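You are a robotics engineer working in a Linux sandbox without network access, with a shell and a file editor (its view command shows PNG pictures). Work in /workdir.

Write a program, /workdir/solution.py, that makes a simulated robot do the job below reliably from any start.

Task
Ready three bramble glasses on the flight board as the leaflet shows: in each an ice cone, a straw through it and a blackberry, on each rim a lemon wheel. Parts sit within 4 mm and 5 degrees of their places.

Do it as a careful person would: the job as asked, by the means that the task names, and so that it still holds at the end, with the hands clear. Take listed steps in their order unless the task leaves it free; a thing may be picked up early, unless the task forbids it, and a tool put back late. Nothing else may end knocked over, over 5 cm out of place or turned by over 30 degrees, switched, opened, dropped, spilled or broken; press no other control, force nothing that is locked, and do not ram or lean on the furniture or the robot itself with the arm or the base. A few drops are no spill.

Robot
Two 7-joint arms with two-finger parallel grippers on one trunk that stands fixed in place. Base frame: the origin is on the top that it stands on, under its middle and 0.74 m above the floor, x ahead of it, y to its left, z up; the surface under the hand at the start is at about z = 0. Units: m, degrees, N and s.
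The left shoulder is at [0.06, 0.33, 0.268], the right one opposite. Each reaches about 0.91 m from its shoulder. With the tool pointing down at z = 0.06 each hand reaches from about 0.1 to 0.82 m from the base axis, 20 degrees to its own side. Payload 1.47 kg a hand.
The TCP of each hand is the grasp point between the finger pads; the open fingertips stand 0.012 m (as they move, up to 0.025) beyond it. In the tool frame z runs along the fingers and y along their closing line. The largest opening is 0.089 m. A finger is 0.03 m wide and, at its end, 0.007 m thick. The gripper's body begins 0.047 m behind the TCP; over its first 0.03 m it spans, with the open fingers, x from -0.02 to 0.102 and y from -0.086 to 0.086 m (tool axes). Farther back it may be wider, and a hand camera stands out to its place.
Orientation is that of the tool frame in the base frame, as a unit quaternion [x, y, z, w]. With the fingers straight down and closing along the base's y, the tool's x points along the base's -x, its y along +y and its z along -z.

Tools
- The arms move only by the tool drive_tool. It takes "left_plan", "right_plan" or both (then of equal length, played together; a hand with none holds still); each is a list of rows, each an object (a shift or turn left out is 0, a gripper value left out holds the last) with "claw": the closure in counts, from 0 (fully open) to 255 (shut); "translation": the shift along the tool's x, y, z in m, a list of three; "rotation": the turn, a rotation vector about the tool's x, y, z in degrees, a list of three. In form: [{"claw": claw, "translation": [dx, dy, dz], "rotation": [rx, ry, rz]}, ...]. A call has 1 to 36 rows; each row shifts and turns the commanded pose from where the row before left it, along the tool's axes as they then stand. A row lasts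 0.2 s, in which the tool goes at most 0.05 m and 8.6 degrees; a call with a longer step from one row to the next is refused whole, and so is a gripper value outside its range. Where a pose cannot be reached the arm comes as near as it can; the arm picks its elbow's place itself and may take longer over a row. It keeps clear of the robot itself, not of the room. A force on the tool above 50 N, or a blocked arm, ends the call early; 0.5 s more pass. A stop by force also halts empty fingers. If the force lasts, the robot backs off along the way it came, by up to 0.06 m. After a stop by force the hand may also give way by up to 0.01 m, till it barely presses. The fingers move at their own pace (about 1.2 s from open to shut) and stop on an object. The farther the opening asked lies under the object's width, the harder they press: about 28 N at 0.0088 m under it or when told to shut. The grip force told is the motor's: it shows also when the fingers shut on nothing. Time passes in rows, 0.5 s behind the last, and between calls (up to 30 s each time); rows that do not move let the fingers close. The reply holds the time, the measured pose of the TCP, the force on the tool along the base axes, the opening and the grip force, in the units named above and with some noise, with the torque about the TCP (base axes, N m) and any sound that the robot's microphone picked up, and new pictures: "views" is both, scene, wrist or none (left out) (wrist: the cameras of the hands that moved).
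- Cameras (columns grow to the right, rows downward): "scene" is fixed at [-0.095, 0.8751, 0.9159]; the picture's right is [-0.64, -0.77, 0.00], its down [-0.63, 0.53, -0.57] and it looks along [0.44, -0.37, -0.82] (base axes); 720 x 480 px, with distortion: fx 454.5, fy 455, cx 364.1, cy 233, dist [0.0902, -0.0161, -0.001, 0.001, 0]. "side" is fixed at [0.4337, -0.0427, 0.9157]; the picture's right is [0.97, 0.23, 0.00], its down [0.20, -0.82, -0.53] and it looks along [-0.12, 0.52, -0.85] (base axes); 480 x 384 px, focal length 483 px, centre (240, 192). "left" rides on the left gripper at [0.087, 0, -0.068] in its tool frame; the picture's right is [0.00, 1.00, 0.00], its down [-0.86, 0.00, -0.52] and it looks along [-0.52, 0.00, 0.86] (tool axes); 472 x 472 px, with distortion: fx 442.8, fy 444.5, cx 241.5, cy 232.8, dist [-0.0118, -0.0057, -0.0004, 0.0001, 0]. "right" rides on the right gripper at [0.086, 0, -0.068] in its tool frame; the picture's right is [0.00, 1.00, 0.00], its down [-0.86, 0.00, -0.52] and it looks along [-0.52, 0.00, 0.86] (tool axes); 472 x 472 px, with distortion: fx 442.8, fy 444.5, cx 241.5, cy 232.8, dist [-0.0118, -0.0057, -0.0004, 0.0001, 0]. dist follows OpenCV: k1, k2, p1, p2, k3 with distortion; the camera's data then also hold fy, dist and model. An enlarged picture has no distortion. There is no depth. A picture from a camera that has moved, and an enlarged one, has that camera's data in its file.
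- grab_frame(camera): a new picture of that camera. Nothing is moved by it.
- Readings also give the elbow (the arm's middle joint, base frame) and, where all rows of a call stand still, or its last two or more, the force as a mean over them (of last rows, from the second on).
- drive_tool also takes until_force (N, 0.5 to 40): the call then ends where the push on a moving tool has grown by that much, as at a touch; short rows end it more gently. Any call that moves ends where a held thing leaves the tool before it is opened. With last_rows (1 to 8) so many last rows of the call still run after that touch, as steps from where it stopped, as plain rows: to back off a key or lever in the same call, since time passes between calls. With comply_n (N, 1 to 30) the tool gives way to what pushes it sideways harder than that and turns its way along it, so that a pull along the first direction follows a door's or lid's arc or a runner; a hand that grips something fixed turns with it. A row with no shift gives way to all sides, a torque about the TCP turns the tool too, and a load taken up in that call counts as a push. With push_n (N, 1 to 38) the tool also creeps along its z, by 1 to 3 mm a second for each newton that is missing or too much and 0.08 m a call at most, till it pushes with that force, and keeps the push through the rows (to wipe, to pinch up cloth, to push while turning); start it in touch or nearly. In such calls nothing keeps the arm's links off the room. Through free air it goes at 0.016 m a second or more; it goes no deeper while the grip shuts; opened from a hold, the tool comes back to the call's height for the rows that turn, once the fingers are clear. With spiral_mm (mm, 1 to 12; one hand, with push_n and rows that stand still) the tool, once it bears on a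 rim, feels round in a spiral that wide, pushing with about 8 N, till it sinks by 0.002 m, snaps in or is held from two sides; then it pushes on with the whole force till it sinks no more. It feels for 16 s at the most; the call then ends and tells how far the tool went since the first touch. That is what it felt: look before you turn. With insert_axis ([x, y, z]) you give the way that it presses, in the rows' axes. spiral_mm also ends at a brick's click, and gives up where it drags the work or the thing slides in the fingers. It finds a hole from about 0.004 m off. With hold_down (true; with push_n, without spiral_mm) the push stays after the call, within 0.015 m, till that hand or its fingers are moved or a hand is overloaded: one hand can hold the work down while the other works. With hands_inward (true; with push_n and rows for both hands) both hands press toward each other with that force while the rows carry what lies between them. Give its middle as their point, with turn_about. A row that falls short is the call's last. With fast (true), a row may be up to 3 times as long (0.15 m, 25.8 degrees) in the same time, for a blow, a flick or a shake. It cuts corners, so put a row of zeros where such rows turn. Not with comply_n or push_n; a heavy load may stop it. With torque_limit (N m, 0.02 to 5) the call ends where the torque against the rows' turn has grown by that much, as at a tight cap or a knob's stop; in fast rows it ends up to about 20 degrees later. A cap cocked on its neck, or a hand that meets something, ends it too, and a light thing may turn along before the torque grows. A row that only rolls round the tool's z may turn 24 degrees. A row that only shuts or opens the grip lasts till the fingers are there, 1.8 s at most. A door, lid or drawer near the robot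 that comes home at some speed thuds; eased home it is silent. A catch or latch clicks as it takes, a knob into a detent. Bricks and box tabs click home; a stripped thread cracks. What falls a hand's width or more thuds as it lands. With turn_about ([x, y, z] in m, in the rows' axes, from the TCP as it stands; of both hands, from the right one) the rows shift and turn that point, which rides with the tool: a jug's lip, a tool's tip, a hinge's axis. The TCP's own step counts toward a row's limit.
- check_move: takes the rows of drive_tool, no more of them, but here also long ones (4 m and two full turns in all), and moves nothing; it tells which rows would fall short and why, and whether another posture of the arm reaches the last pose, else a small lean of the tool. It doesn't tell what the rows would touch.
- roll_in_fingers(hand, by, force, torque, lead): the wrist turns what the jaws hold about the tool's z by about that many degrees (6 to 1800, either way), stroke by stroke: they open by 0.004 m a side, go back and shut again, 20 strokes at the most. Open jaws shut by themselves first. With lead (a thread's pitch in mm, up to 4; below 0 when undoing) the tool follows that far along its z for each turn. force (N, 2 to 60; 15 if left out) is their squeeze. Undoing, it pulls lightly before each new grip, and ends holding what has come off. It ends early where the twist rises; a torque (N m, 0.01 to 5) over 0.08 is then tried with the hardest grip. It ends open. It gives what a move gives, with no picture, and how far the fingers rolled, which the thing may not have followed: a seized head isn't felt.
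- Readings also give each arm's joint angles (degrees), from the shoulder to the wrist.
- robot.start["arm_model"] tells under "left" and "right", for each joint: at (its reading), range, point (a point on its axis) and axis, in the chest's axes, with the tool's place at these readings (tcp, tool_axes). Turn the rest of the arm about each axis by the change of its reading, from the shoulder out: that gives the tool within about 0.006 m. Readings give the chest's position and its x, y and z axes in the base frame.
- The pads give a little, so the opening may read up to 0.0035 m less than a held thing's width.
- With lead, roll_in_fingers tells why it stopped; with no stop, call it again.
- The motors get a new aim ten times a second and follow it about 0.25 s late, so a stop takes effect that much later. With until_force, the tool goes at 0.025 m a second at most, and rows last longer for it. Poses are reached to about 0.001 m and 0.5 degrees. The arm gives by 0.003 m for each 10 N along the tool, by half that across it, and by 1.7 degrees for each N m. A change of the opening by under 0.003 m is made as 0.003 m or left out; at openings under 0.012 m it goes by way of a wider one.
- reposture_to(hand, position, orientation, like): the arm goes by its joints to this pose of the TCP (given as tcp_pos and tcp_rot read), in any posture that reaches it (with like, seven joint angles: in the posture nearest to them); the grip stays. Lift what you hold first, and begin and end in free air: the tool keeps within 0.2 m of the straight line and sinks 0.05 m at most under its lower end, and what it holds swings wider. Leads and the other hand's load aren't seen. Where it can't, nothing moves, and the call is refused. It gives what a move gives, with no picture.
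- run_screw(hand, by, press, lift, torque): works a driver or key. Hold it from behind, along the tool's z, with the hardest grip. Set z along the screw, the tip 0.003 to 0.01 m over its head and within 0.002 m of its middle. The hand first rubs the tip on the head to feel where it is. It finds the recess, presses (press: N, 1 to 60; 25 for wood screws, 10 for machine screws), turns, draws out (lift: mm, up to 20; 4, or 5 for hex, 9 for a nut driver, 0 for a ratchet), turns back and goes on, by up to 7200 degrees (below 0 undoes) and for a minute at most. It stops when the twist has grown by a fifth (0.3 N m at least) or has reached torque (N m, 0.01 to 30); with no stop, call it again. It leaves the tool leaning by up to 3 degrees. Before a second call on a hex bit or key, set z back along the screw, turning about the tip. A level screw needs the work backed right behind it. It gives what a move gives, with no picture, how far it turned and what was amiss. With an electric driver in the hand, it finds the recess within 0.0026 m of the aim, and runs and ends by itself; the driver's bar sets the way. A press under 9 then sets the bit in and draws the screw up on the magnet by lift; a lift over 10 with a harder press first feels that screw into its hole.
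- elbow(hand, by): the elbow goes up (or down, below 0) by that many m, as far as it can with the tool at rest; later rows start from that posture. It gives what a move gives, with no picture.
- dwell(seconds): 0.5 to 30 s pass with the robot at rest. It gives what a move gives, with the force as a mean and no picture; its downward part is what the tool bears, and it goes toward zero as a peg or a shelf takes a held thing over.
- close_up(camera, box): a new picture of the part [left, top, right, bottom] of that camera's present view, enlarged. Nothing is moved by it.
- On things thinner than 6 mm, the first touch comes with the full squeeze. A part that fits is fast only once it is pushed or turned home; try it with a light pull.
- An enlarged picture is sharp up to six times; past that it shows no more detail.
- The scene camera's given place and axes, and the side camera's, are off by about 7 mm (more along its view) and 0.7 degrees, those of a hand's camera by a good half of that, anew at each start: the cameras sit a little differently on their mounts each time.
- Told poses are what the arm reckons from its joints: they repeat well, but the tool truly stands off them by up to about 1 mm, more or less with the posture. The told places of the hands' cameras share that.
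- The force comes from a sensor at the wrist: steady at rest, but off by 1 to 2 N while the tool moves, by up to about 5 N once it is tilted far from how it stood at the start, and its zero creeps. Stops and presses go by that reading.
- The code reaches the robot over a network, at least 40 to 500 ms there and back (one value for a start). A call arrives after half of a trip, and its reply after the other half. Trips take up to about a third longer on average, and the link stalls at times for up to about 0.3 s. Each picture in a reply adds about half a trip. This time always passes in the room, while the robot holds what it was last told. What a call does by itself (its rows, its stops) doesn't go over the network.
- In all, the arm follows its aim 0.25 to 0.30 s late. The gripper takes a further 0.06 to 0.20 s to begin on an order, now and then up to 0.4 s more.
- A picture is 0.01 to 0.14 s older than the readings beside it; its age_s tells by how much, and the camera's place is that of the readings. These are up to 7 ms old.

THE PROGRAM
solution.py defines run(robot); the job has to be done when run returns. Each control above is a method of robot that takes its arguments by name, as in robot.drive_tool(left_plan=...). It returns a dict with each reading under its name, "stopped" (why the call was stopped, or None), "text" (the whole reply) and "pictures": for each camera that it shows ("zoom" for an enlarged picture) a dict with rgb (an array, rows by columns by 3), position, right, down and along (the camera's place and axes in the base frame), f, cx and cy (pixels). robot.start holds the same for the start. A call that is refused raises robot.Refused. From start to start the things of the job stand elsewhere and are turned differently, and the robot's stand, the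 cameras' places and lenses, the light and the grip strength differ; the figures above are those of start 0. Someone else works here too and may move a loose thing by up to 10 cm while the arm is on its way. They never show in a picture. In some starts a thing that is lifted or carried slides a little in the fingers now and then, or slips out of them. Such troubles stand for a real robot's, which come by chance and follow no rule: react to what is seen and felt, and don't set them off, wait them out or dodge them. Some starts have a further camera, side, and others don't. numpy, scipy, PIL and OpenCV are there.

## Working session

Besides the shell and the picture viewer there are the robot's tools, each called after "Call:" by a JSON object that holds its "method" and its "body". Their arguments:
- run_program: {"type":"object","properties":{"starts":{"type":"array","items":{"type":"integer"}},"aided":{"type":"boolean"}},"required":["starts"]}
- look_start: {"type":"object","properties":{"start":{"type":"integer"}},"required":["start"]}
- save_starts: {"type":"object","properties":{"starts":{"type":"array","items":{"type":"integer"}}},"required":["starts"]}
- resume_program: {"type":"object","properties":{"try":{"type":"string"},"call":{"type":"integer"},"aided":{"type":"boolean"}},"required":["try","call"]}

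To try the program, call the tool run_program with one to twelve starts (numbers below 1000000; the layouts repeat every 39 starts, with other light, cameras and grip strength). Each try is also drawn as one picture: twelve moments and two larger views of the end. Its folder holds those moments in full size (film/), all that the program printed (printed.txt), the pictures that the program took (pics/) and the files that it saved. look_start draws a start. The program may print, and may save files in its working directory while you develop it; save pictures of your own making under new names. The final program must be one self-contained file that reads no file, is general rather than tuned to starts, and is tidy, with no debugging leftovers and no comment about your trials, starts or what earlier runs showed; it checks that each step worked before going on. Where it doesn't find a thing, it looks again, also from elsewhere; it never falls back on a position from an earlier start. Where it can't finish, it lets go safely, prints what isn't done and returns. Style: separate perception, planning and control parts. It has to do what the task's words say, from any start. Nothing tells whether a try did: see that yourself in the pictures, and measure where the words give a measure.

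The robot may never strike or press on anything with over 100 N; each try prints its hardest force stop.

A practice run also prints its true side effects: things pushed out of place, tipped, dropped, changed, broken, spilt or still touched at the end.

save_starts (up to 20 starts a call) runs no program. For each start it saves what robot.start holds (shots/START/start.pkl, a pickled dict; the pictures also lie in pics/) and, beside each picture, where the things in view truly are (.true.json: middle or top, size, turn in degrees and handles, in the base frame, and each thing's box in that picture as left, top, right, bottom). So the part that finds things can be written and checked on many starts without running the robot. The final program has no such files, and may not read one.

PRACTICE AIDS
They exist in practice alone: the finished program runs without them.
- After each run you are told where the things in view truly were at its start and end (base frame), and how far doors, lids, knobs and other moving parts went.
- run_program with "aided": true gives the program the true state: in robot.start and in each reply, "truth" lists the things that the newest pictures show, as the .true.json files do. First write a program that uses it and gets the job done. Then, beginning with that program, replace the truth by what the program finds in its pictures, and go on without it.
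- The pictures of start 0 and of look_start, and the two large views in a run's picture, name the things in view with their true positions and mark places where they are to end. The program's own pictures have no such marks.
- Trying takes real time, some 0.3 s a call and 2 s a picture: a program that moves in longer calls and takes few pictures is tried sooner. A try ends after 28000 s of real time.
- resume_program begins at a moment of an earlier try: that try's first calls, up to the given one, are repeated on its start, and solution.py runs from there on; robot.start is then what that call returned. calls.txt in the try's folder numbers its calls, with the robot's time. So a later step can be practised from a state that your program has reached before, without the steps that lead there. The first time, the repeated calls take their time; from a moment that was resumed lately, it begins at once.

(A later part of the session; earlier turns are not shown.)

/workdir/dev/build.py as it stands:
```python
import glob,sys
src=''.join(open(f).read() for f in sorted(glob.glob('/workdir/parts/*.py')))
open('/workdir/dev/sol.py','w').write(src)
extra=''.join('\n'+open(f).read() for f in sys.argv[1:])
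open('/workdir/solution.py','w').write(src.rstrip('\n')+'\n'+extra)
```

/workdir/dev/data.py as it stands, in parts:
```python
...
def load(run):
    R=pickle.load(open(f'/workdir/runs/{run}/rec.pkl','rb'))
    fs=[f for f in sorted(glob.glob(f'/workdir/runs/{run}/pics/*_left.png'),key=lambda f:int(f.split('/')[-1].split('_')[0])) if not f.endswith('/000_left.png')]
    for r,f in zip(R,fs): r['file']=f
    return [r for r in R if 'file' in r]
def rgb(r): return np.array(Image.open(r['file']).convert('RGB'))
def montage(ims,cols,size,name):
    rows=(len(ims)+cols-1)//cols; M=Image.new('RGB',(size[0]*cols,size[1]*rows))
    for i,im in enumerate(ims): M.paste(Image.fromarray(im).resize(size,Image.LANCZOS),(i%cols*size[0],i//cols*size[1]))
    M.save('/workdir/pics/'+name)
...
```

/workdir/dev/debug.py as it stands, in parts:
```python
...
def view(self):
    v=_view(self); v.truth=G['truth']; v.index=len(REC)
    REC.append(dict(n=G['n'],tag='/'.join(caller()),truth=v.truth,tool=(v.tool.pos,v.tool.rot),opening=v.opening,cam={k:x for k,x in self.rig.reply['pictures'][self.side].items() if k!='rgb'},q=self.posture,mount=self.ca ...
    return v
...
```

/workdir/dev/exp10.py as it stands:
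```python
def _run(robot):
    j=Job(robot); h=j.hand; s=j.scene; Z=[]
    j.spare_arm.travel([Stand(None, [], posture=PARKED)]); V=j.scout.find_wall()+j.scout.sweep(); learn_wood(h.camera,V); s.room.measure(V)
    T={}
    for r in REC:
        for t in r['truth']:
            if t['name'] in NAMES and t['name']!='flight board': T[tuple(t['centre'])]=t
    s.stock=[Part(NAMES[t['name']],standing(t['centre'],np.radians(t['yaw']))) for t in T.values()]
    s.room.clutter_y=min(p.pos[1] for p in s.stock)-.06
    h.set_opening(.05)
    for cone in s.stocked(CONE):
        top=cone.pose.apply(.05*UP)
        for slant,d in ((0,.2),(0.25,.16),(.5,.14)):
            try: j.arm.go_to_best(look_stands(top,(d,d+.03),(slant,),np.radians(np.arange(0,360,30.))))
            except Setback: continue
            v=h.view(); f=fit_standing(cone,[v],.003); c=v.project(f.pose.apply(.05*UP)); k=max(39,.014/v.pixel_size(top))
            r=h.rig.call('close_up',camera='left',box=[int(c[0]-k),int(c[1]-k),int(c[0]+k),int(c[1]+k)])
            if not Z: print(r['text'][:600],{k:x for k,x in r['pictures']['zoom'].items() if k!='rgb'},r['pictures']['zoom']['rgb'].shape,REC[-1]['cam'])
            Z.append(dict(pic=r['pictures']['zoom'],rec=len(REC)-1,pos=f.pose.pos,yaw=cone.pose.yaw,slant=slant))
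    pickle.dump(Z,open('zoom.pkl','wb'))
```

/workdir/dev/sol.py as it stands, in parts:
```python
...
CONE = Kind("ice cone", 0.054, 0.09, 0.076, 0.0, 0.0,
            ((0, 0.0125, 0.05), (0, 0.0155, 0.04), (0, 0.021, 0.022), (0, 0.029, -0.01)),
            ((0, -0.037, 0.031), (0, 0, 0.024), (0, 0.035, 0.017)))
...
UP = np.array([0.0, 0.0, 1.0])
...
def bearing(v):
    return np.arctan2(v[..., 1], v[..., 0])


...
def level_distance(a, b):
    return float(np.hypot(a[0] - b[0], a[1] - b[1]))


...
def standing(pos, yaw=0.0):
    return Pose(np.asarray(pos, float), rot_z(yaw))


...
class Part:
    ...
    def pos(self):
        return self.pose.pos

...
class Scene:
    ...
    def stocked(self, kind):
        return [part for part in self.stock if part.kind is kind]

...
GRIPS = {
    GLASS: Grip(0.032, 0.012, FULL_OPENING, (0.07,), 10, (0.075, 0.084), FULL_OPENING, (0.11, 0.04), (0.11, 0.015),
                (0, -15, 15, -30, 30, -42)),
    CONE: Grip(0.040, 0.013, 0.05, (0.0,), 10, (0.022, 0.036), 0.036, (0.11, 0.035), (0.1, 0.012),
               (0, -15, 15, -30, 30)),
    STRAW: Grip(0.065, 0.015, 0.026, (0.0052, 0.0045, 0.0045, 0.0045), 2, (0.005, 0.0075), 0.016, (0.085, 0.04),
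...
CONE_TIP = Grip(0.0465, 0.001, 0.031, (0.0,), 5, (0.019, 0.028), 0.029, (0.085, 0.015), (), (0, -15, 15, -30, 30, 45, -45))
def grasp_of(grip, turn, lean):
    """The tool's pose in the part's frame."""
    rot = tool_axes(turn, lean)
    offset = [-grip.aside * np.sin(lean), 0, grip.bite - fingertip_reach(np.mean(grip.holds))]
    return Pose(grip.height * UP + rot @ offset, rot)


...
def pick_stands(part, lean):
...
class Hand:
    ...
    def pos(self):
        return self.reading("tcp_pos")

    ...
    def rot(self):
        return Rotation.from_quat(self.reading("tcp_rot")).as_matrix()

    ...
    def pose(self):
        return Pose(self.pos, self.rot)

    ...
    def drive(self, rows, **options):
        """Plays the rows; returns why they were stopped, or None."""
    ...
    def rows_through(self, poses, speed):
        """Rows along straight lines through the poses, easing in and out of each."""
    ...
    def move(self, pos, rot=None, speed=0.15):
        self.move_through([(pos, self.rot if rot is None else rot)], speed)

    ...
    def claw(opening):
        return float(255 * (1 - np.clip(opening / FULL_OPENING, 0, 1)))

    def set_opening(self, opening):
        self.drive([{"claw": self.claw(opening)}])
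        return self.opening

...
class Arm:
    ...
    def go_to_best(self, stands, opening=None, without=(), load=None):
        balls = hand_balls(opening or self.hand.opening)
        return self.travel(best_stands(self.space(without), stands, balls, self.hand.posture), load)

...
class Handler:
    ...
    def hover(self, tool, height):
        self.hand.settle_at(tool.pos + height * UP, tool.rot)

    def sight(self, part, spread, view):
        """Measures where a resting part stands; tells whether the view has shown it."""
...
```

Call:
{"method": "run_program", "body": {"starts": [10,13], "aided": true}}

```text
start 10: the program crashed; ended at 46 s after 49 calls; force stops 0; side effects: none; picture: runs/047_start10/film.png
truly, at the start (base frame, m): flight board middle [0.291, 0.016, 0.009], turned -103.0 degrees; serving glass middle [0.085, 0.206, 0.048], turned 173.0 degrees; ice cone middle [0.268, -0.225, 0.054], turned -89.0 degrees; purple straw middle [0.231, -0.319, 0.088], turned -99.0 degrees; garnish blackberry middle [0.461, -0.006, 0.013], turned -15.0 degrees; lemon wheel middle [0.469, 0.164, 0.032], turned -17.0 degrees; serving glass middle [0.427, 0.394, 0.048], turned 110.0 degrees; ice cone middle [0.358, -0.224, 0.054], turned -19.0 degrees; purple straw middle [0.275, -0.326, 0.088], turned -99.0 degrees; garnish blackberry middle [0.456, -0.051, 0.013], turned -6.0 degrees; lemon wheel middle [0.456, 0.121, 0.032], turned -17.0 degrees; serving glass middle [0.246, 0.358, 0.048], turned 73.0 degrees; ice cone middle [0.448, -0.222, 0.054], turned 51.0 degrees; purple straw middle [0.32, -0.334, 0.088], turned -99.0 degrees; garnish blackberry middle [0.452, -0.097, 0.013], turned 3.0 degrees; lemon wheel middle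 [0.443, 0.078, 0.032], turned -17.0 degrees
truly, at the end (base frame, m): flight board middle [0.291, 0.016, 0.009], turned -103.0 degrees; serving glass middle [0.085, 0.206, 0.048], turned 173.0 degrees; ice cone middle [0.268, -0.225, 0.054], turned -89.0 degrees; purple straw middle [0.231, -0.319, 0.088], turned -99.0 degrees; garnish blackberry middle [0.461, -0.006, 0.013], turned -15.0 degrees; lemon wheel middle [0.469, 0.164, 0.032], turned -17.0 degrees; serving glass middle [0.427, 0.394, 0.048], turned 110.0 degrees; ice cone middle [0.358, -0.224, 0.054], turned -19.0 degrees; purple straw middle [0.275, -0.326, 0.088], turned -99.0 degrees; garnish blackberry middle [0.456, -0.051, 0.013], turned -6.0 degrees; lemon wheel middle [0.456, 0.121, 0.032], turned -17.0 degrees; serving glass middle [0.246, 0.358, 0.048], turned 73.0 degrees; ice cone middle [0.448, -0.222, 0.054], turned 51.0 degrees; purple straw middle [0.32, -0.334, 0.088], turned -99.0 degrees; garnish blackberry middle [0.452, -0.097, 0.013], turned 3.0 degrees; lemon wheel middle [0.443, 0.078, 0.032], turned -17.0 degrees
6.05 times; it has an f, cx and cy of its own {'position': array([ 0.3, -0.2,  0.3]), 'right': array([-0.5,  0.9,  0. ]), 'down': array([ 0.9,  0.5, -0. ]), 'along': array([-0.,  0., -1.]), 'f': 2678.4, 'cx': 245.2, 'cy': 222.6, 'age_s': 0.03} (472, 472, 3) {'position': array([ 0.3, -0.2,  0.3]), 'right': array([-0.5,  0.9,  0. ]), 'down': array([ 0.9,  0.5, -0. ]), 'along': array([-0.,  0., -1.]), 'f': 442.8, 'cx': 241.5, 'cy': 232.8, 'fy': 444.5, 'dist': array([-0., -0., -0.,  0.,  0.]), 'model': 'radial', 'age_s': 0.044}
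Traceback (most recent call last):
  File "solution.py", line 2165, in run
    b=b[0]; yaw=np.radians(b['yaw']); yaw+=np.pi*(np.cos(yaw-j.scene.board.pose.yaw-j.scene.direction)<0)
                                                             ^^^^^^^^^^^^^^^^^^
AttributeError: 'NoneType' object has no attribute 'pose'

start 13: the program crashed; ended at 65 s after 53 calls; force stops 0; side effects: none; picture: runs/047_start13/film.png
truly, at the start (base frame, m): flight board middle [0.239, 0.056, 0.009], turned 108.0 degrees; serving glass middle [0.219, 0.318, 0.048], turned -91.0 degrees; ice cone middle [0.199, -0.212, 0.054], turned -89.0 degrees; purple straw middle [0.386, -0.314, 0.088], turned -122.0 degrees; garnish blackberry middle [0.418, 0.012, 0.013], turned -18.0 degrees; lemon wheel middle [0.444, 0.174, 0.032], turned -22.0 degrees; serving glass middle [0.458, 0.285, 0.048], turned -55.0 degrees; ice cone middle [0.289, -0.21, 0.054], turned -19.0 degrees; purple straw middle [0.425, -0.338, 0.088], turned -122.0 degrees; garnish blackberry middle [0.412, -0.033, 0.013], turned -9.0 degrees; lemon wheel middle [0.427, 0.133, 0.032], turned -22.0 degrees; serving glass middle [0.38, 0.415, 0.048], turned 19.0 degrees; ice cone middle [0.379, -0.209, 0.054], turned 51.0 degrees; purple straw middle [0.463, -0.361, 0.088], turned -122.0 degrees; garnish blackberry middle [0.406, -0.079, 0.013], turned 0.0 degrees; lemon wheel middle [0.41, 0.091, 0.032], turned -22.0 degrees
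truly, at the end (base frame, m): flight board middle [0.239, 0.056, 0.009], turned 108.0 degrees; serving glass middle [0.219, 0.318, 0.048], turned -91.0 degrees; ice cone middle [0.199, -0.212, 0.054], turned -89.0 degrees; purple straw middle [0.386, -0.314, 0.088], turned -122.0 degrees; garnish blackberry middle [0.418, 0.012, 0.013], turned -18.0 degrees; lemon wheel middle [0.444, 0.174, 0.032], turned -22.0 degrees; serving glass middle [0.458, 0.285, 0.048], turned -55.0 degrees; ice cone middle [0.289, -0.21, 0.054], turned -19.0 degrees; purple straw middle [0.425, -0.338, 0.088], turned -122.0 degrees; garnish blackberry middle [0.412, -0.033, 0.013], turned -9.0 degrees; lemon wheel middle [0.427, 0.133, 0.032], turned -22.0 degrees; serving glass middle [0.38, 0.415, 0.048], turned 19.0 degrees; ice cone middle [0.379, -0.209, 0.054], turned 51.0 degrees; purple straw middle [0.463, -0.361, 0.088], turned -122.0 degrees; garnish blackberry middle [0.406, -0.079, 0.013], turned 0.0 degrees; lemon wheel middle [0.41, 0.091, 0.032], turned -22.0 degrees
6.05 times; it has an f, cx and cy of its own {'position': array([ 0.2, -0.2,  0.3]), 'right': array([0., 1., 0.]), 'down': array([ 1., -0., -0.]), 'along': array([-0.,  0., -1.]), 'f': 2678.4, 'cx': 226.6, 'cy': 174.3, 'age_s': 0.05} (472, 472, 3) {'position': array([ 0.2, -0.2,  0.3]), 'right': array([0., 1., 0.]), 'down': array([ 1., -0., -0.]), 'along': array([-0.,  0., -1.]), 'f': 442.8, 'cx': 241.5, 'cy': 232.8, 'fy': 444.5, 'dist': array([-0., -0., -0.,  0.,  0.]), 'model': 'radial', 'age_s': 0.051}
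Traceback (most recent call last):
  File "solution.py", line 2165, in run
    b=b[0]; yaw=np.radians(b['yaw']); yaw+=np.pi*(np.cos(yaw-j.scene.board.pose.yaw-j.scene.direction)<0)
                                                             ^^^^^^^^^^^^^^^^^^
AttributeError: 'NoneType' object has no attribute 'pose'
```

```bash
cd /workdir && sed -i 's/        if b:$/        if b and j.scene.board:/' dev/debug.py && cat > /tmp/t2.py <<'EOF'
import sys; sys.path.insert(0,'/workdir/dev')
from data import *
ims=[]
for run in ('047_start10','047_start13'):
    Z=pickle.load(open(f'/workdir/runs/{run}/zoom.pkl','rb')); ims+=[z['pic']['rgb'] for z in Z[:3]]
montage(ims,3,(400,400),'m1.png')
EOF
python3 /tmp/t2.py
```

```text
(no output)
```

View /workdir/pics/m1.png

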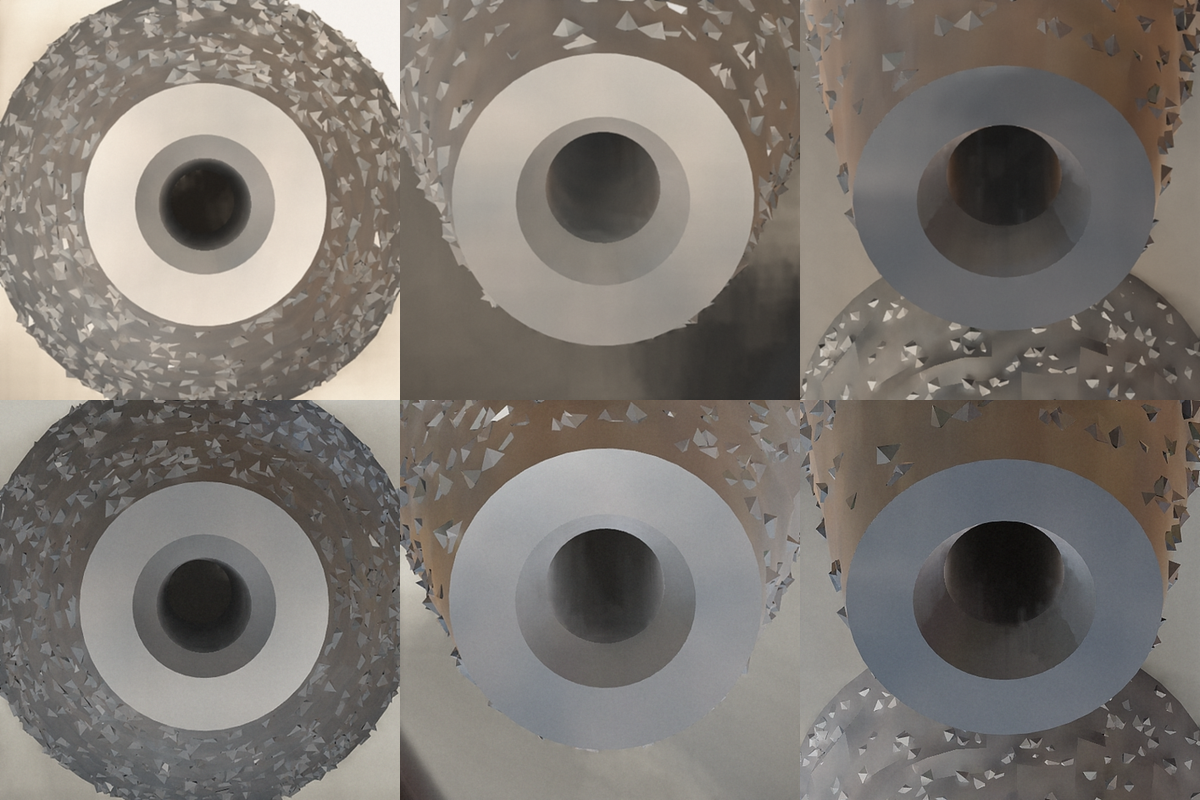

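```bash
cd /workdir && python3 - <<'EOF'
s=open('dev/exp10.py').read()
s=s[:s.index("    for cone in s.stocked(CONE):")]+'''    for cone,grip in zip(s.stocked(CONE),(GRIPS[CONE],CONE_TIP,GRIPS[CONE])):
        st=j.arm.go_to_best(pick_stands(cone,0),without=[cone]); g=grasp_of(grip,bearing(st.note.rot[:,0]),0); yaw0=cone.pose.yaw
        j.handler.hover(cone.pose@g,.035); j.handler.sight(cone,.002,h.view()); h.move((cone.pose@g).pos); out=[]
        for a in np.radians(np.arange(-15,30,2.5)):
            t=cone.pose@standing((0,0,0),a)@g
            h.drive([{'claw':h.claw(.034)}]+h.rows_through([(t.pos,t.rot)],.05)+[{}]); h.set_opening(0); o=h.opening; z=h.pos[2]-t.pos[2]; h.drive([{},{}])
            out.append('%d:%.2f/%.2f(%.1f)'%(round(np.degrees(bearing(h.rot[:,1])-yaw0)%30),(o+.344*z)*1000,(h.opening+.344*z)*1000,z*1000))
        h.set_opening(.05); h.move(h.pos+.08*UP); v=h.view()
        print(*out,[(t['yaw'],np.degrees(yaw0).round()) for t in v.truth if t['name']=='ice cone' and level_distance(t['centre'],cone.pos)<.01],G['clock'])
'''
open('dev/exp11.py','w').write(s)
EOF
python3 dev/build.py dev/debug.py dev/exp11.py
```

```text
(no output)
```

Call:
{"method": "run_program", "body": {"starts": [10], "aided": true}}

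```text
start 10: the program ran to its end; ended at 277 s after 215 calls; force stops 0; side effects: none; picture: runs/048_start10/film.png
truly, at the start (base frame, m): flight board middle [0.291, 0.016, 0.009], turned -103.0 degrees; serving glass middle [0.085, 0.206, 0.048], turned 173.0 degrees; ice cone middle [0.268, -0.225, 0.054], turned -89.0 degrees; purple straw middle [0.231, -0.319, 0.088], turned -99.0 degrees; garnish blackberry middle [0.461, -0.006, 0.013], turned -15.0 degrees; lemon wheel middle [0.469, 0.164, 0.032], turned -17.0 degrees; serving glass middle [0.427, 0.394, 0.048], turned 110.0 degrees; ice cone middle [0.358, -0.224, 0.054], turned -19.0 degrees; purple straw middle [0.275, -0.326, 0.088], turned -99.0 degrees; garnish blackberry middle [0.456, -0.051, 0.013], turned -6.0 degrees; lemon wheel middle [0.456, 0.121, 0.032], turned -17.0 degrees; serving glass middle [0.246, 0.358, 0.048], turned 73.0 degrees; ice cone middle [0.448, -0.222, 0.054], turned 51.0 degrees; purple straw middle [0.32, -0.334, 0.088], turned -99.0 degrees; garnish blackberry middle [0.452, -0.097, 0.013], turned 3.0 degrees; lemon wheel middle [0.443, 0.078, 0.032], turned -17.0 degrees
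truly, at the end (base frame, m): flight board middle [0.291, 0.016, 0.009], turned -103.0 degrees; serving glass middle [0.085, 0.206, 0.048], turned 173.0 degrees; ice cone middle [0.268, -0.224, 0.054], turned -89.0 degrees; purple straw middle [0.231, -0.319, 0.088], turned -99.0 degrees; garnish blackberry middle [0.461, -0.006, 0.013], turned -15.0 degrees; lemon wheel middle [0.469, 0.164, 0.032], turned -17.0 degrees; serving glass middle [0.427, 0.394, 0.048], turned 110.0 degrees; ice cone middle [0.358, -0.224, 0.054], turned -19.0 degrees; purple straw middle [0.275, -0.326, 0.088], turned -99.0 degrees; garnish blackberry middle [0.456, -0.051, 0.013], turned -6.0 degrees; lemon wheel middle [0.456, 0.121, 0.032], turned -17.0 degrees; serving glass middle [0.246, 0.358, 0.048], turned 73.0 degrees; ice cone middle [0.448, -0.223, 0.054], turned 50.0 degrees; purple straw middle [0.32, -0.334, 0.088], turned -99.0 degrees; garnish blackberry middle [0.452, -0.097, 0.013], turned 3.0 degrees; lemon wheel middle [0.443, 0.078, 0.032], turned -17.0 degrees
0:29.65/29.65(0.4) 2:29.54/29.54(0.1) 5:29.51/29.51(0.0) 7:29.51/29.51(0.0) 10:29.34/29.34(0.1) 13:28.78/28.78(-0.1) 15:28.67/28.67(-0.4) 18:29.34/29.34(0.1) 20:29.31/29.31(0.0) 22:29.44/29.44(-0.2) 25:29.41/29.41(-0.3) 27:29.78/29.78(0.8) 0:29.87/29.87(-0.4) 3:29.72/29.72(0.6) 5:29.70/29.70(-0.9) 7:29.48/29.48(0.5) 10:29.45/29.45(0.4) 13:29.00/29.00(-0.9) [(-89.0, np.float64(-89.0))] 115.9
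15:22.55/22.55(0.1) 18:22.55/22.55(0.1) 20:22.68/22.68(-0.1) 22:22.96/22.96(0.7) 25:23.22/23.22(0.0) 27:23.18/23.18(-0.1) 0:23.04/23.04(-0.5) 3:23.08/23.08(-0.4) 5:22.85/22.85(0.4) 8:22.78/22.78(0.2) 10:22.75/22.75(0.1) 13:22.65/22.65(-0.2) 15:22.38/22.38(-0.4) 17:22.69/22.69(0.5) 20:22.72/22.72(0.0) 22:22.61/22.61(-0.3) 25:23.22/23.22(0.0) 27:23.15/23.15(-0.2) [(-19.0, np.float64(-19.0))] 197.9
30:29.58/29.58(0.2) 3:29.54/29.54(0.1) 5:29.51/29.51(0.0) 7:29.44/29.44(-0.2) 10:29.48/29.48(0.5) 12:29.14/29.14(-0.5) 15:28.78/28.78(-0.1) 18:29.05/29.05(0.7) 20:29.41/29.41(-0.3) 23:29.54/29.54(0.1) 25:29.44/29.44(-0.2) 28:29.54/29.54(0.1) 30:29.51/29.51(0.0) 2:29.87/29.87(-0.4) 5:29.52/29.52(0.6) 7:29.41/29.41(-0.3) 10:29.17/29.17(-0.4) 12:29.08/29.08(0.8) [(50.0, np.float64(51.0))] 276.8
```

```bash
cd /workdir && cat > dev/s.sh <<'EOF'
#!/bin/bash
# s.sh RUN FROM TO
awk -v a=$2 -v b=$3 '$1+0>=a && $1+0<=b' /workdir/runs/$1/log.txt | sed -E 's/ +/ /g; s/\[ /[/g; s/ \]/]/g; s/ tilt 0\.0//; s/ tilt 0$//; s/ sh 1\.00//; s/(sight_load|standing) //; s/ice cone/cone/; s/lemon wheel/wheel/; s/blackberry/berry/; s/UNCONFIRMED/UNC/' | cut -c1-${4:-130}
EOF
bash dev/s.sh 045_start10 308 320; echo; bash dev/s.sh 045_start11 163 215 | grep -v "moved \[[0-9]*\.[0-9]* -[0-9]*\.[0-9]* [0-9][0-9]"; echo; bash dev/s.sh 045_start13 375 400; echo;  bash dev/s.sh 045_start15 203 219;  bash dev/s.sh 045_start15 543 586
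```

```text
 308 v82 inspect freely glass q 0.67 moved [0.1 -0.5 0.] ERR [-0.2 -0.2 0.4]
 308 v82 inspect freely cone q 0.46 moved [-0.2 -0.6 0.2] ERR [0.2 0.1 0.2]
 308 MISFIT cone [-0.3 -0. -0.2] 0 
 308 == straw 1 t=382
 315 v83 take straw q 0.38 UNC moved [0.8 0.8 0.] tilt 2.1 ERR [1.1 3.8 1.8]
 319 v84 take straw q 0.36 UNC moved [1.5 0.9 0.] tilt 2.1 ERR [1.8 3.8 1.8]
 319 SETBACK in take Missing a straw was not found

 165 feel False [-0.3 -0.4 0.5] [-0.5 0.3 0.2] lean 15
 166 closed 80.1 mm 26.7 N lean 15
 167 v50 take gripped glass q 0.34 sh 0.20 moved [-1.1 -0.1 -0.] ERR [-0.7 -0.1 -0.]
 169 v51 held glass q 0.36 sh 0.20 moved [0. -0.1 0.3] tilt 0.3 ERR [-1.1 0.1 0.2]
 174 v52 held glass q 0.28 sh 0.20 UNC moved [-0.2 -0.1 -1.5] tilt 0.2 ERR [-0.6 5.2 2.3] tilt 3
 174 v52 put flight board q 0.55 sh 0.14 moved [0.1 -2.4 0.] ERR [-0.2 -2. 0.] tilt 0 yaw 0
 178 v53 held glass q 0.30 sh 0.20 moved [0.1 -0. -1.6] tilt 0.5 ERR [1.1 4.6 1.8] tilt 3
 182 feel True [0.1 -0.5 14.3] [-0.4 0.1 -2.6] lean 15
 184 side [99. -15. 0.] toolx [3. -96. -26.]
 186 feel True [-0.2 -0.4 14.6] [-0.3 0.2 -2.4] lean 15
 188 side [-90. 43. 0.] toolx [3. -96. -26.]
 190 feel True [-0.2 -0.5 14.4] [-0.6 0.1 -2.7] lean 15
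 192 side [65. -76. 0.] toolx [3. -96. -26.]
 194 feel True [-0. 0.1 14.3] [-0.4 0.3 -1.9] lean 15
 196 side [-100. -2. 0.] toolx [3. -96. -27.]
 198 feel True [-0.1 0.4 13.9] [-0.6 -0.3 -3.2] lean 15
 200 side [12. -99. 0.] toolx [3. -96. -27.]
 203 v54 held glass q 0.31 sh 0.20 moved [0.1 -0. -0.1] tilt 0.2 ERR [0.6 4.3 2.1] tilt 3
 203 v54 put flight board q 0.58 sh 0.14 moved [-0.1 0.1 0.] ERR [-0.3 -1.9 0.] tilt 0 yaw 0
 207 v55 held glass q 0.30 sh 0.20 moved [0.2 -0. -0.1] tilt 0.3 ERR [0.3 5. 1.6] tilt 3
 211 feel True [0.4 0.5 13.8] [-0.5 0.2 -2.3] lean 16
 213 side [72. -70. 0.] toolx [4. -96. -27.]
 215 feel True [0.5 -0. 13.7] [-0.3 0.4 -2.4] lean 16

 378 feel False [0.1 0.2 -0.9] [0.1 0.2 0.1] lean 29
 381 closed 5.9 mm 5.2 N lean 29
 382 v96 take gripped straw q 0.28 sh 0.78 UNC moved [3.5 -2.1 -0.2] tilt 4.2 ERR [2.5 -1.8 -1.7]
 384 v97 held straw q 0.50 sh 0.76 moved [2. -0.8 -5.] tilt 0.5 ERR [1.5 -0.5 -6.5]
 389 v98 held straw q 0.54 sh 0.78 moved [0.6 0.8 -1.8] tilt 0.8 ERR [1. 2.2 -8.2] tilt 1
 389 v98 put cone q 0.00 sh 0.00 UNC moved [0. 0. 0.] ERR [0.2 1.1 -0.7]
 393 v99 held straw q 0.59 sh 0.78 moved [0.9 1.1 -5.3] tilt 1.5 ERR [2.6 3.1 -12.9] tilt 1
 393 v99 put cone q 0.52 sh 0.30 moved [-0.3 -0.3 0.] ERR [-0.1 0.8 -0.7]
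 397 feel True [-0.2 -0.3 91.6] [-0.1 0.3 0.1] lean 26
 399 v100 held straw q 0.56 sh 0.78 moved [0.4 0.9 -1.4] tilt 0.4 ERR [2.6 3.8 -16.1] tilt 3
 399 v100 put cone q 0.07 sh 0.15 UNC moved [5.3 3.6 0.] ERR [5.2 4.4 -0.7]

 203 v56 inspect flight board q 0.37 sh 0.33 moved [-0.3 2.4 0.] ERR [0. 0.9 0.] tilt 0 yaw -0
 203 v56 inspect freely glass q 0.62 moved [-0.6 -1.9 -0.] ERR [-1.4 0.6 -0.]
 203 MISFIT glass [-0.6 -1.9 -0.] 0 
 203 == cone 1 t=330
 210 v57 take cone q 0.20 UNC moved [-7.6 5.9 0.] ERR [83.6 174.2 0.]
 214 v58 take cone q 0.27 moved [-1.7 -1.9 0.] ERR [89.5 166.4 0.]
 217 feel False [-0.3 0.8 -0.1] [-0.1 -0.5 0.4] lean -0
 218 closed 0.0 mm 22.6 N lean -0
 218 SETBACK in take Missing a cone was not found
 543 v130 take straw q 0.71 sh 0.76 moved [0.3 -3.1 0.] tilt 1.3 ERR [-1.2 -5.7 -2.2]
 547 feel False [0.5 0.1 0.2] [0.9 -2. 0.5] lean 29
 550 closed 5.6 mm 4.2 N lean 29
 551 v131 take gripped straw q 0.39 sh 0.52 UNC moved [0.6 -2.5 -0.1] tilt 3.0 ERR [-0.5 -8.2 -2.3] tilt 1
 553 v132 held straw q 0.51 sh 0.59 moved [0.6 -1.2 -0.1] tilt 0.9 ERR [-0.4 -6.9 -1.7] tilt 1
 556 v133 held straw q 0.49 sh 0.62 moved [-0.1 -0.1 -0.] tilt 0.3 ERR [-3.8 -4.8 -1.8]
 556 v133 put cone q 0.00 sh 0.00 UNC moved [0. 0. 0.] ERR [-0.9 -1.1 0.2]
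 560 v134 held straw q 0.49 sh 0.62 moved [0.2 -0.1 0.] tilt 0.3 ERR [-3.3 -5.7 -2.2]
 560 v134 put cone q 0.53 sh 0.13 UNC moved [0.3 0.4 0.] ERR [-0.7 -0.8 0.2]
 564 feel True [0.2 0.2 102.9] [0.9 -2.5 1.] lean 29
 566 v135 held straw q 0.49 sh 0.61 moved [-0.3 0.1 -0.] tilt 0.3 ERR [-3. -5.5 -2.3]
 566 v135 put cone q 0.00 sh 0.00 UNC moved [0. 0. 0.] ERR [-0.9 -1.1 0.2]
 570 v136 held straw q 0.50 sh 0.62 moved [0.3 -0.2 0.] tilt 0.3 ERR [-4. -5.6 -2.6]
 570 v136 put cone q 0.44 sh 0.13 UNC moved [0.2 0.6 0.] ERR [-0.7 -0.5 0.2]
 574 feel True [0.6 -0.2 102.6] [0.8 -2.4 1.] lean 29
 576 v137 held straw q 0.47 sh 0.62 moved [-0.4 0.3 -0.] tilt 0.3 ERR [-3.9 -5.9 -2.6]
 576 v137 put cone q 0.00 sh 0.00 UNC moved [0. 0. 0.] ERR [-0.9 -1.1 0.2]
 580 v138 held straw q 0.49 sh 0.63 moved [0.3 -0.1 0.] tilt 0.3 ERR [-3.2 -6.1 -2.8] tilt 1
 580 v138 put cone q 0.55 sh 0.16 UNC moved [0.4 0.6 0.] ERR [-0.6 -0.5 0.2]
 584 feel True [0.6 -0.3 102.] [0.7 -2.3 0.9] lean 29
 585 SETBACK in put Setback a straw does not go into its place
```

```bash
cd /workdir && grep -E "stock|room" runs/045_start15/log.txt | head -32 | sed -E 's/ +/ /g' | cut -c1-150; cat > /tmp/t2.py <<'EOF'
import sys; sys.path.insert(0,'/workdir/dev')
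from data import *
R=load('045_start11'); ims=[rgb(R[i]) for i in (51,53)]
R=load('045_start15'); ims+=[rgb(R[i]) for i in (58,)]
R=load('045_start10'); ims+=[rgb(r) for r in R if r['tag'].startswith('put/') and any(f[1]=='glass' and f[0]=='fit_held' for f in r['fits'])][1:6:2]
montage(ims,3,(420,420),'m1.png')
EOF
python3 /tmp/t2.py
```

```text
 38 v16 take_stock resting glass q 0.71 sh 1.00 moved [0. 0. 0.] tilt 0.0 ERR [0.3 0.2 0. ] tilt 0
 43 v18 take_stock resting glass q 0.69 sh 1.00 moved [-0. 0. 0.] tilt 0.0 ERR [1. 0. 0.] tilt 0
 47 v20 take_stock resting glass q 0.70 sh 1.00 moved [-0. 0. 0.] tilt 0.0 ERR [ 0.1 -0.6 0. ] tilt 0
 47 stock glass [[118.0, 153.0, 48.0], [222.0, 326.0, 48.0], [467.0, 371.0, 48.0]]
 52 v22 take_stock resting ice cone q 0.51 sh 1.00 moved [0. 0. 0.] tilt 0.0 ERR [-0.3 -1.2 0. ] tilt 0
 52 v22 take_stock resting ice cone q 0.49 sh 1.00 moved [-0. 0. 0.] tilt 0.0 ERR [-0.6 -0.5 0. ] tilt 0
 52 v22 take_stock resting ice cone q 0.32 sh 0.67 moved [0.1 0. 0. ] tilt 0.0 ERR [ 91.2 168.3 0. ] tilt 0
 52 stock ice cone [[368.0, -175.0, 54.0], [277.0, -174.0, 54.0], [459.0, -6.0, 54.0]]
 54 v23 take_stock resting straw q 0.71 sh 1.00 moved [-6.3 2.7 -1.9] tilt 4.2 ERR [-6.9 2.2 -1.9] tilt 0
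 54 v23 take_stock resting straw q 0.68 sh 1.00 moved [-3.6 2.3 -2.1] tilt 2.5 ERR [-3.8 1.7 -2.1] tilt 0
 54 v23 take_stock resting straw q 0.62 sh 1.00 moved [-1.2 1.9 -2.2] tilt 1.3 ERR [-1.8 1. -2.2] tilt 0
 54 v23 take_stock resting straw q 0.34 sh 1.00 UNCONFIRMED moved [13. -5.8 -2.1] tilt 3.7 ERR [-16.9 6.7 -2.1] tilt 0
 54 stock straw [[343.0, -299.0, 86.0], [390.0, -304.0, 86.0], [437.0, -310.0, 86.0]]
 58 v25 take_stock resting lemon wheel q 0.46 sh 1.00 moved [-0. -0. 0.] tilt 0.0 ERR [-0.5 -0.6 0. ] tilt 0 yaw 0
 58 v25 take_stock resting lemon wheel q 0.45 sh 1.00 moved [-0. -0. 0.] tilt 0.0 ERR [-0.2 -0.3 0. ] tilt 0 yaw 0
 58 v25 take_stock resting lemon wheel q 0.44 sh 1.00 moved [-0. 0. 0.] tilt 0.0 ERR [-0.3 0.1 0. ] tilt 0 yaw 0
 58 stock lemon wheel [[404.0, 111.0, 32.0], [415.0, 201.0, 32.0], [410.0, 156.0, 32.0]]
 62 v27 take_stock resting blackberry q 0.73 sh 1.00 moved [-0. 0.1 0. ] tilt 0.0 ERR [-0.5 -1. 0. ] tilt 0 yaw -2
 62 v27 take_stock resting blackberry q 0.69 sh 1.00 moved [ 0.1 -0.3 0. ] tilt 0.0 ERR [-0.5 -1.1 0. ] tilt 0 yaw -2
 62 v27 take_stock resting blackberry q 0.68 sh 1.00 moved [-0. 0. 0.] tilt 0.0 ERR [-0.5 -1.2 0. ] tilt 0 yaw -2
 62 stock blackberry [[410.0, -57.0, 13.0], [410.0, -11.0, 13.0], [410.0, 35.0, 13.0]]
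 67 room 0.54 0.67 -0.37 mount [-2.2 -3.8 5.4 5.3 -2.2 -4.2]
 224 v60 take_stock resting ice cone q 0.37 sh 0.75 moved [-0.1 -0. 0. ] tilt 0.0 ERR [-4.5 32.8 0. ] tilt 0
 224 v60 take_stock resting ice cone q 0.28 sh 1.00 moved [-0.1 0.3 0. ] tilt 0.0 ERR [ 70.5 187.9 0. ] tilt 0
 228 v62 take_stock resting ice cone q 0.54 sh 0.65 moved [0.1 0. 0. ] tilt 0.0 ERR [-0.7 -0.8 0. ] tilt 0
 228 v62 take_stock resting ice cone q 0.43 sh 1.00 moved [-0. 0. 0.] tilt 0.0 ERR [-0.5 -0.3 0. ] tilt 0
 228 v62 take_stock resting ice cone q 0.26 sh 0.80 moved [-0.1 0.1 0. ] tilt 0.0 ERR [ 18.7 130. 0. ] tilt 0
 228 stock ice cone [[364.0, -141.0, 54.0], [438.0, 14.0, 54.0], [187.0, -172.0, 54.0]]
 245 v66 take_stock resting ice cone q 0.20 sh 1.00 UNCONFIRMED moved [0.1 0. 0. ] tilt 0.0 ERR [ 94.1 289.1 0. ] tilt 0
 249 v68 take_stock resting ice cone q 0.44 sh 0.77 moved [-0. -0. 0.] tilt 0.0 ERR [-0. -0.2 0. ] tilt 0
 249 v68 take_stock resting ice cone q 0.50 sh 1.00 moved [-0. -0. 0.] tilt 0.0 ERR [-0.5 -1. 0. ] tilt 0
 249 v68 take_stock resting ice cone q 0.17 sh 1.00 UNCONFIRMED moved [ 0.1 -0.1 0. ] tilt 0.0 ERR [ 16.2 138.8 0. ] tilt 0
```

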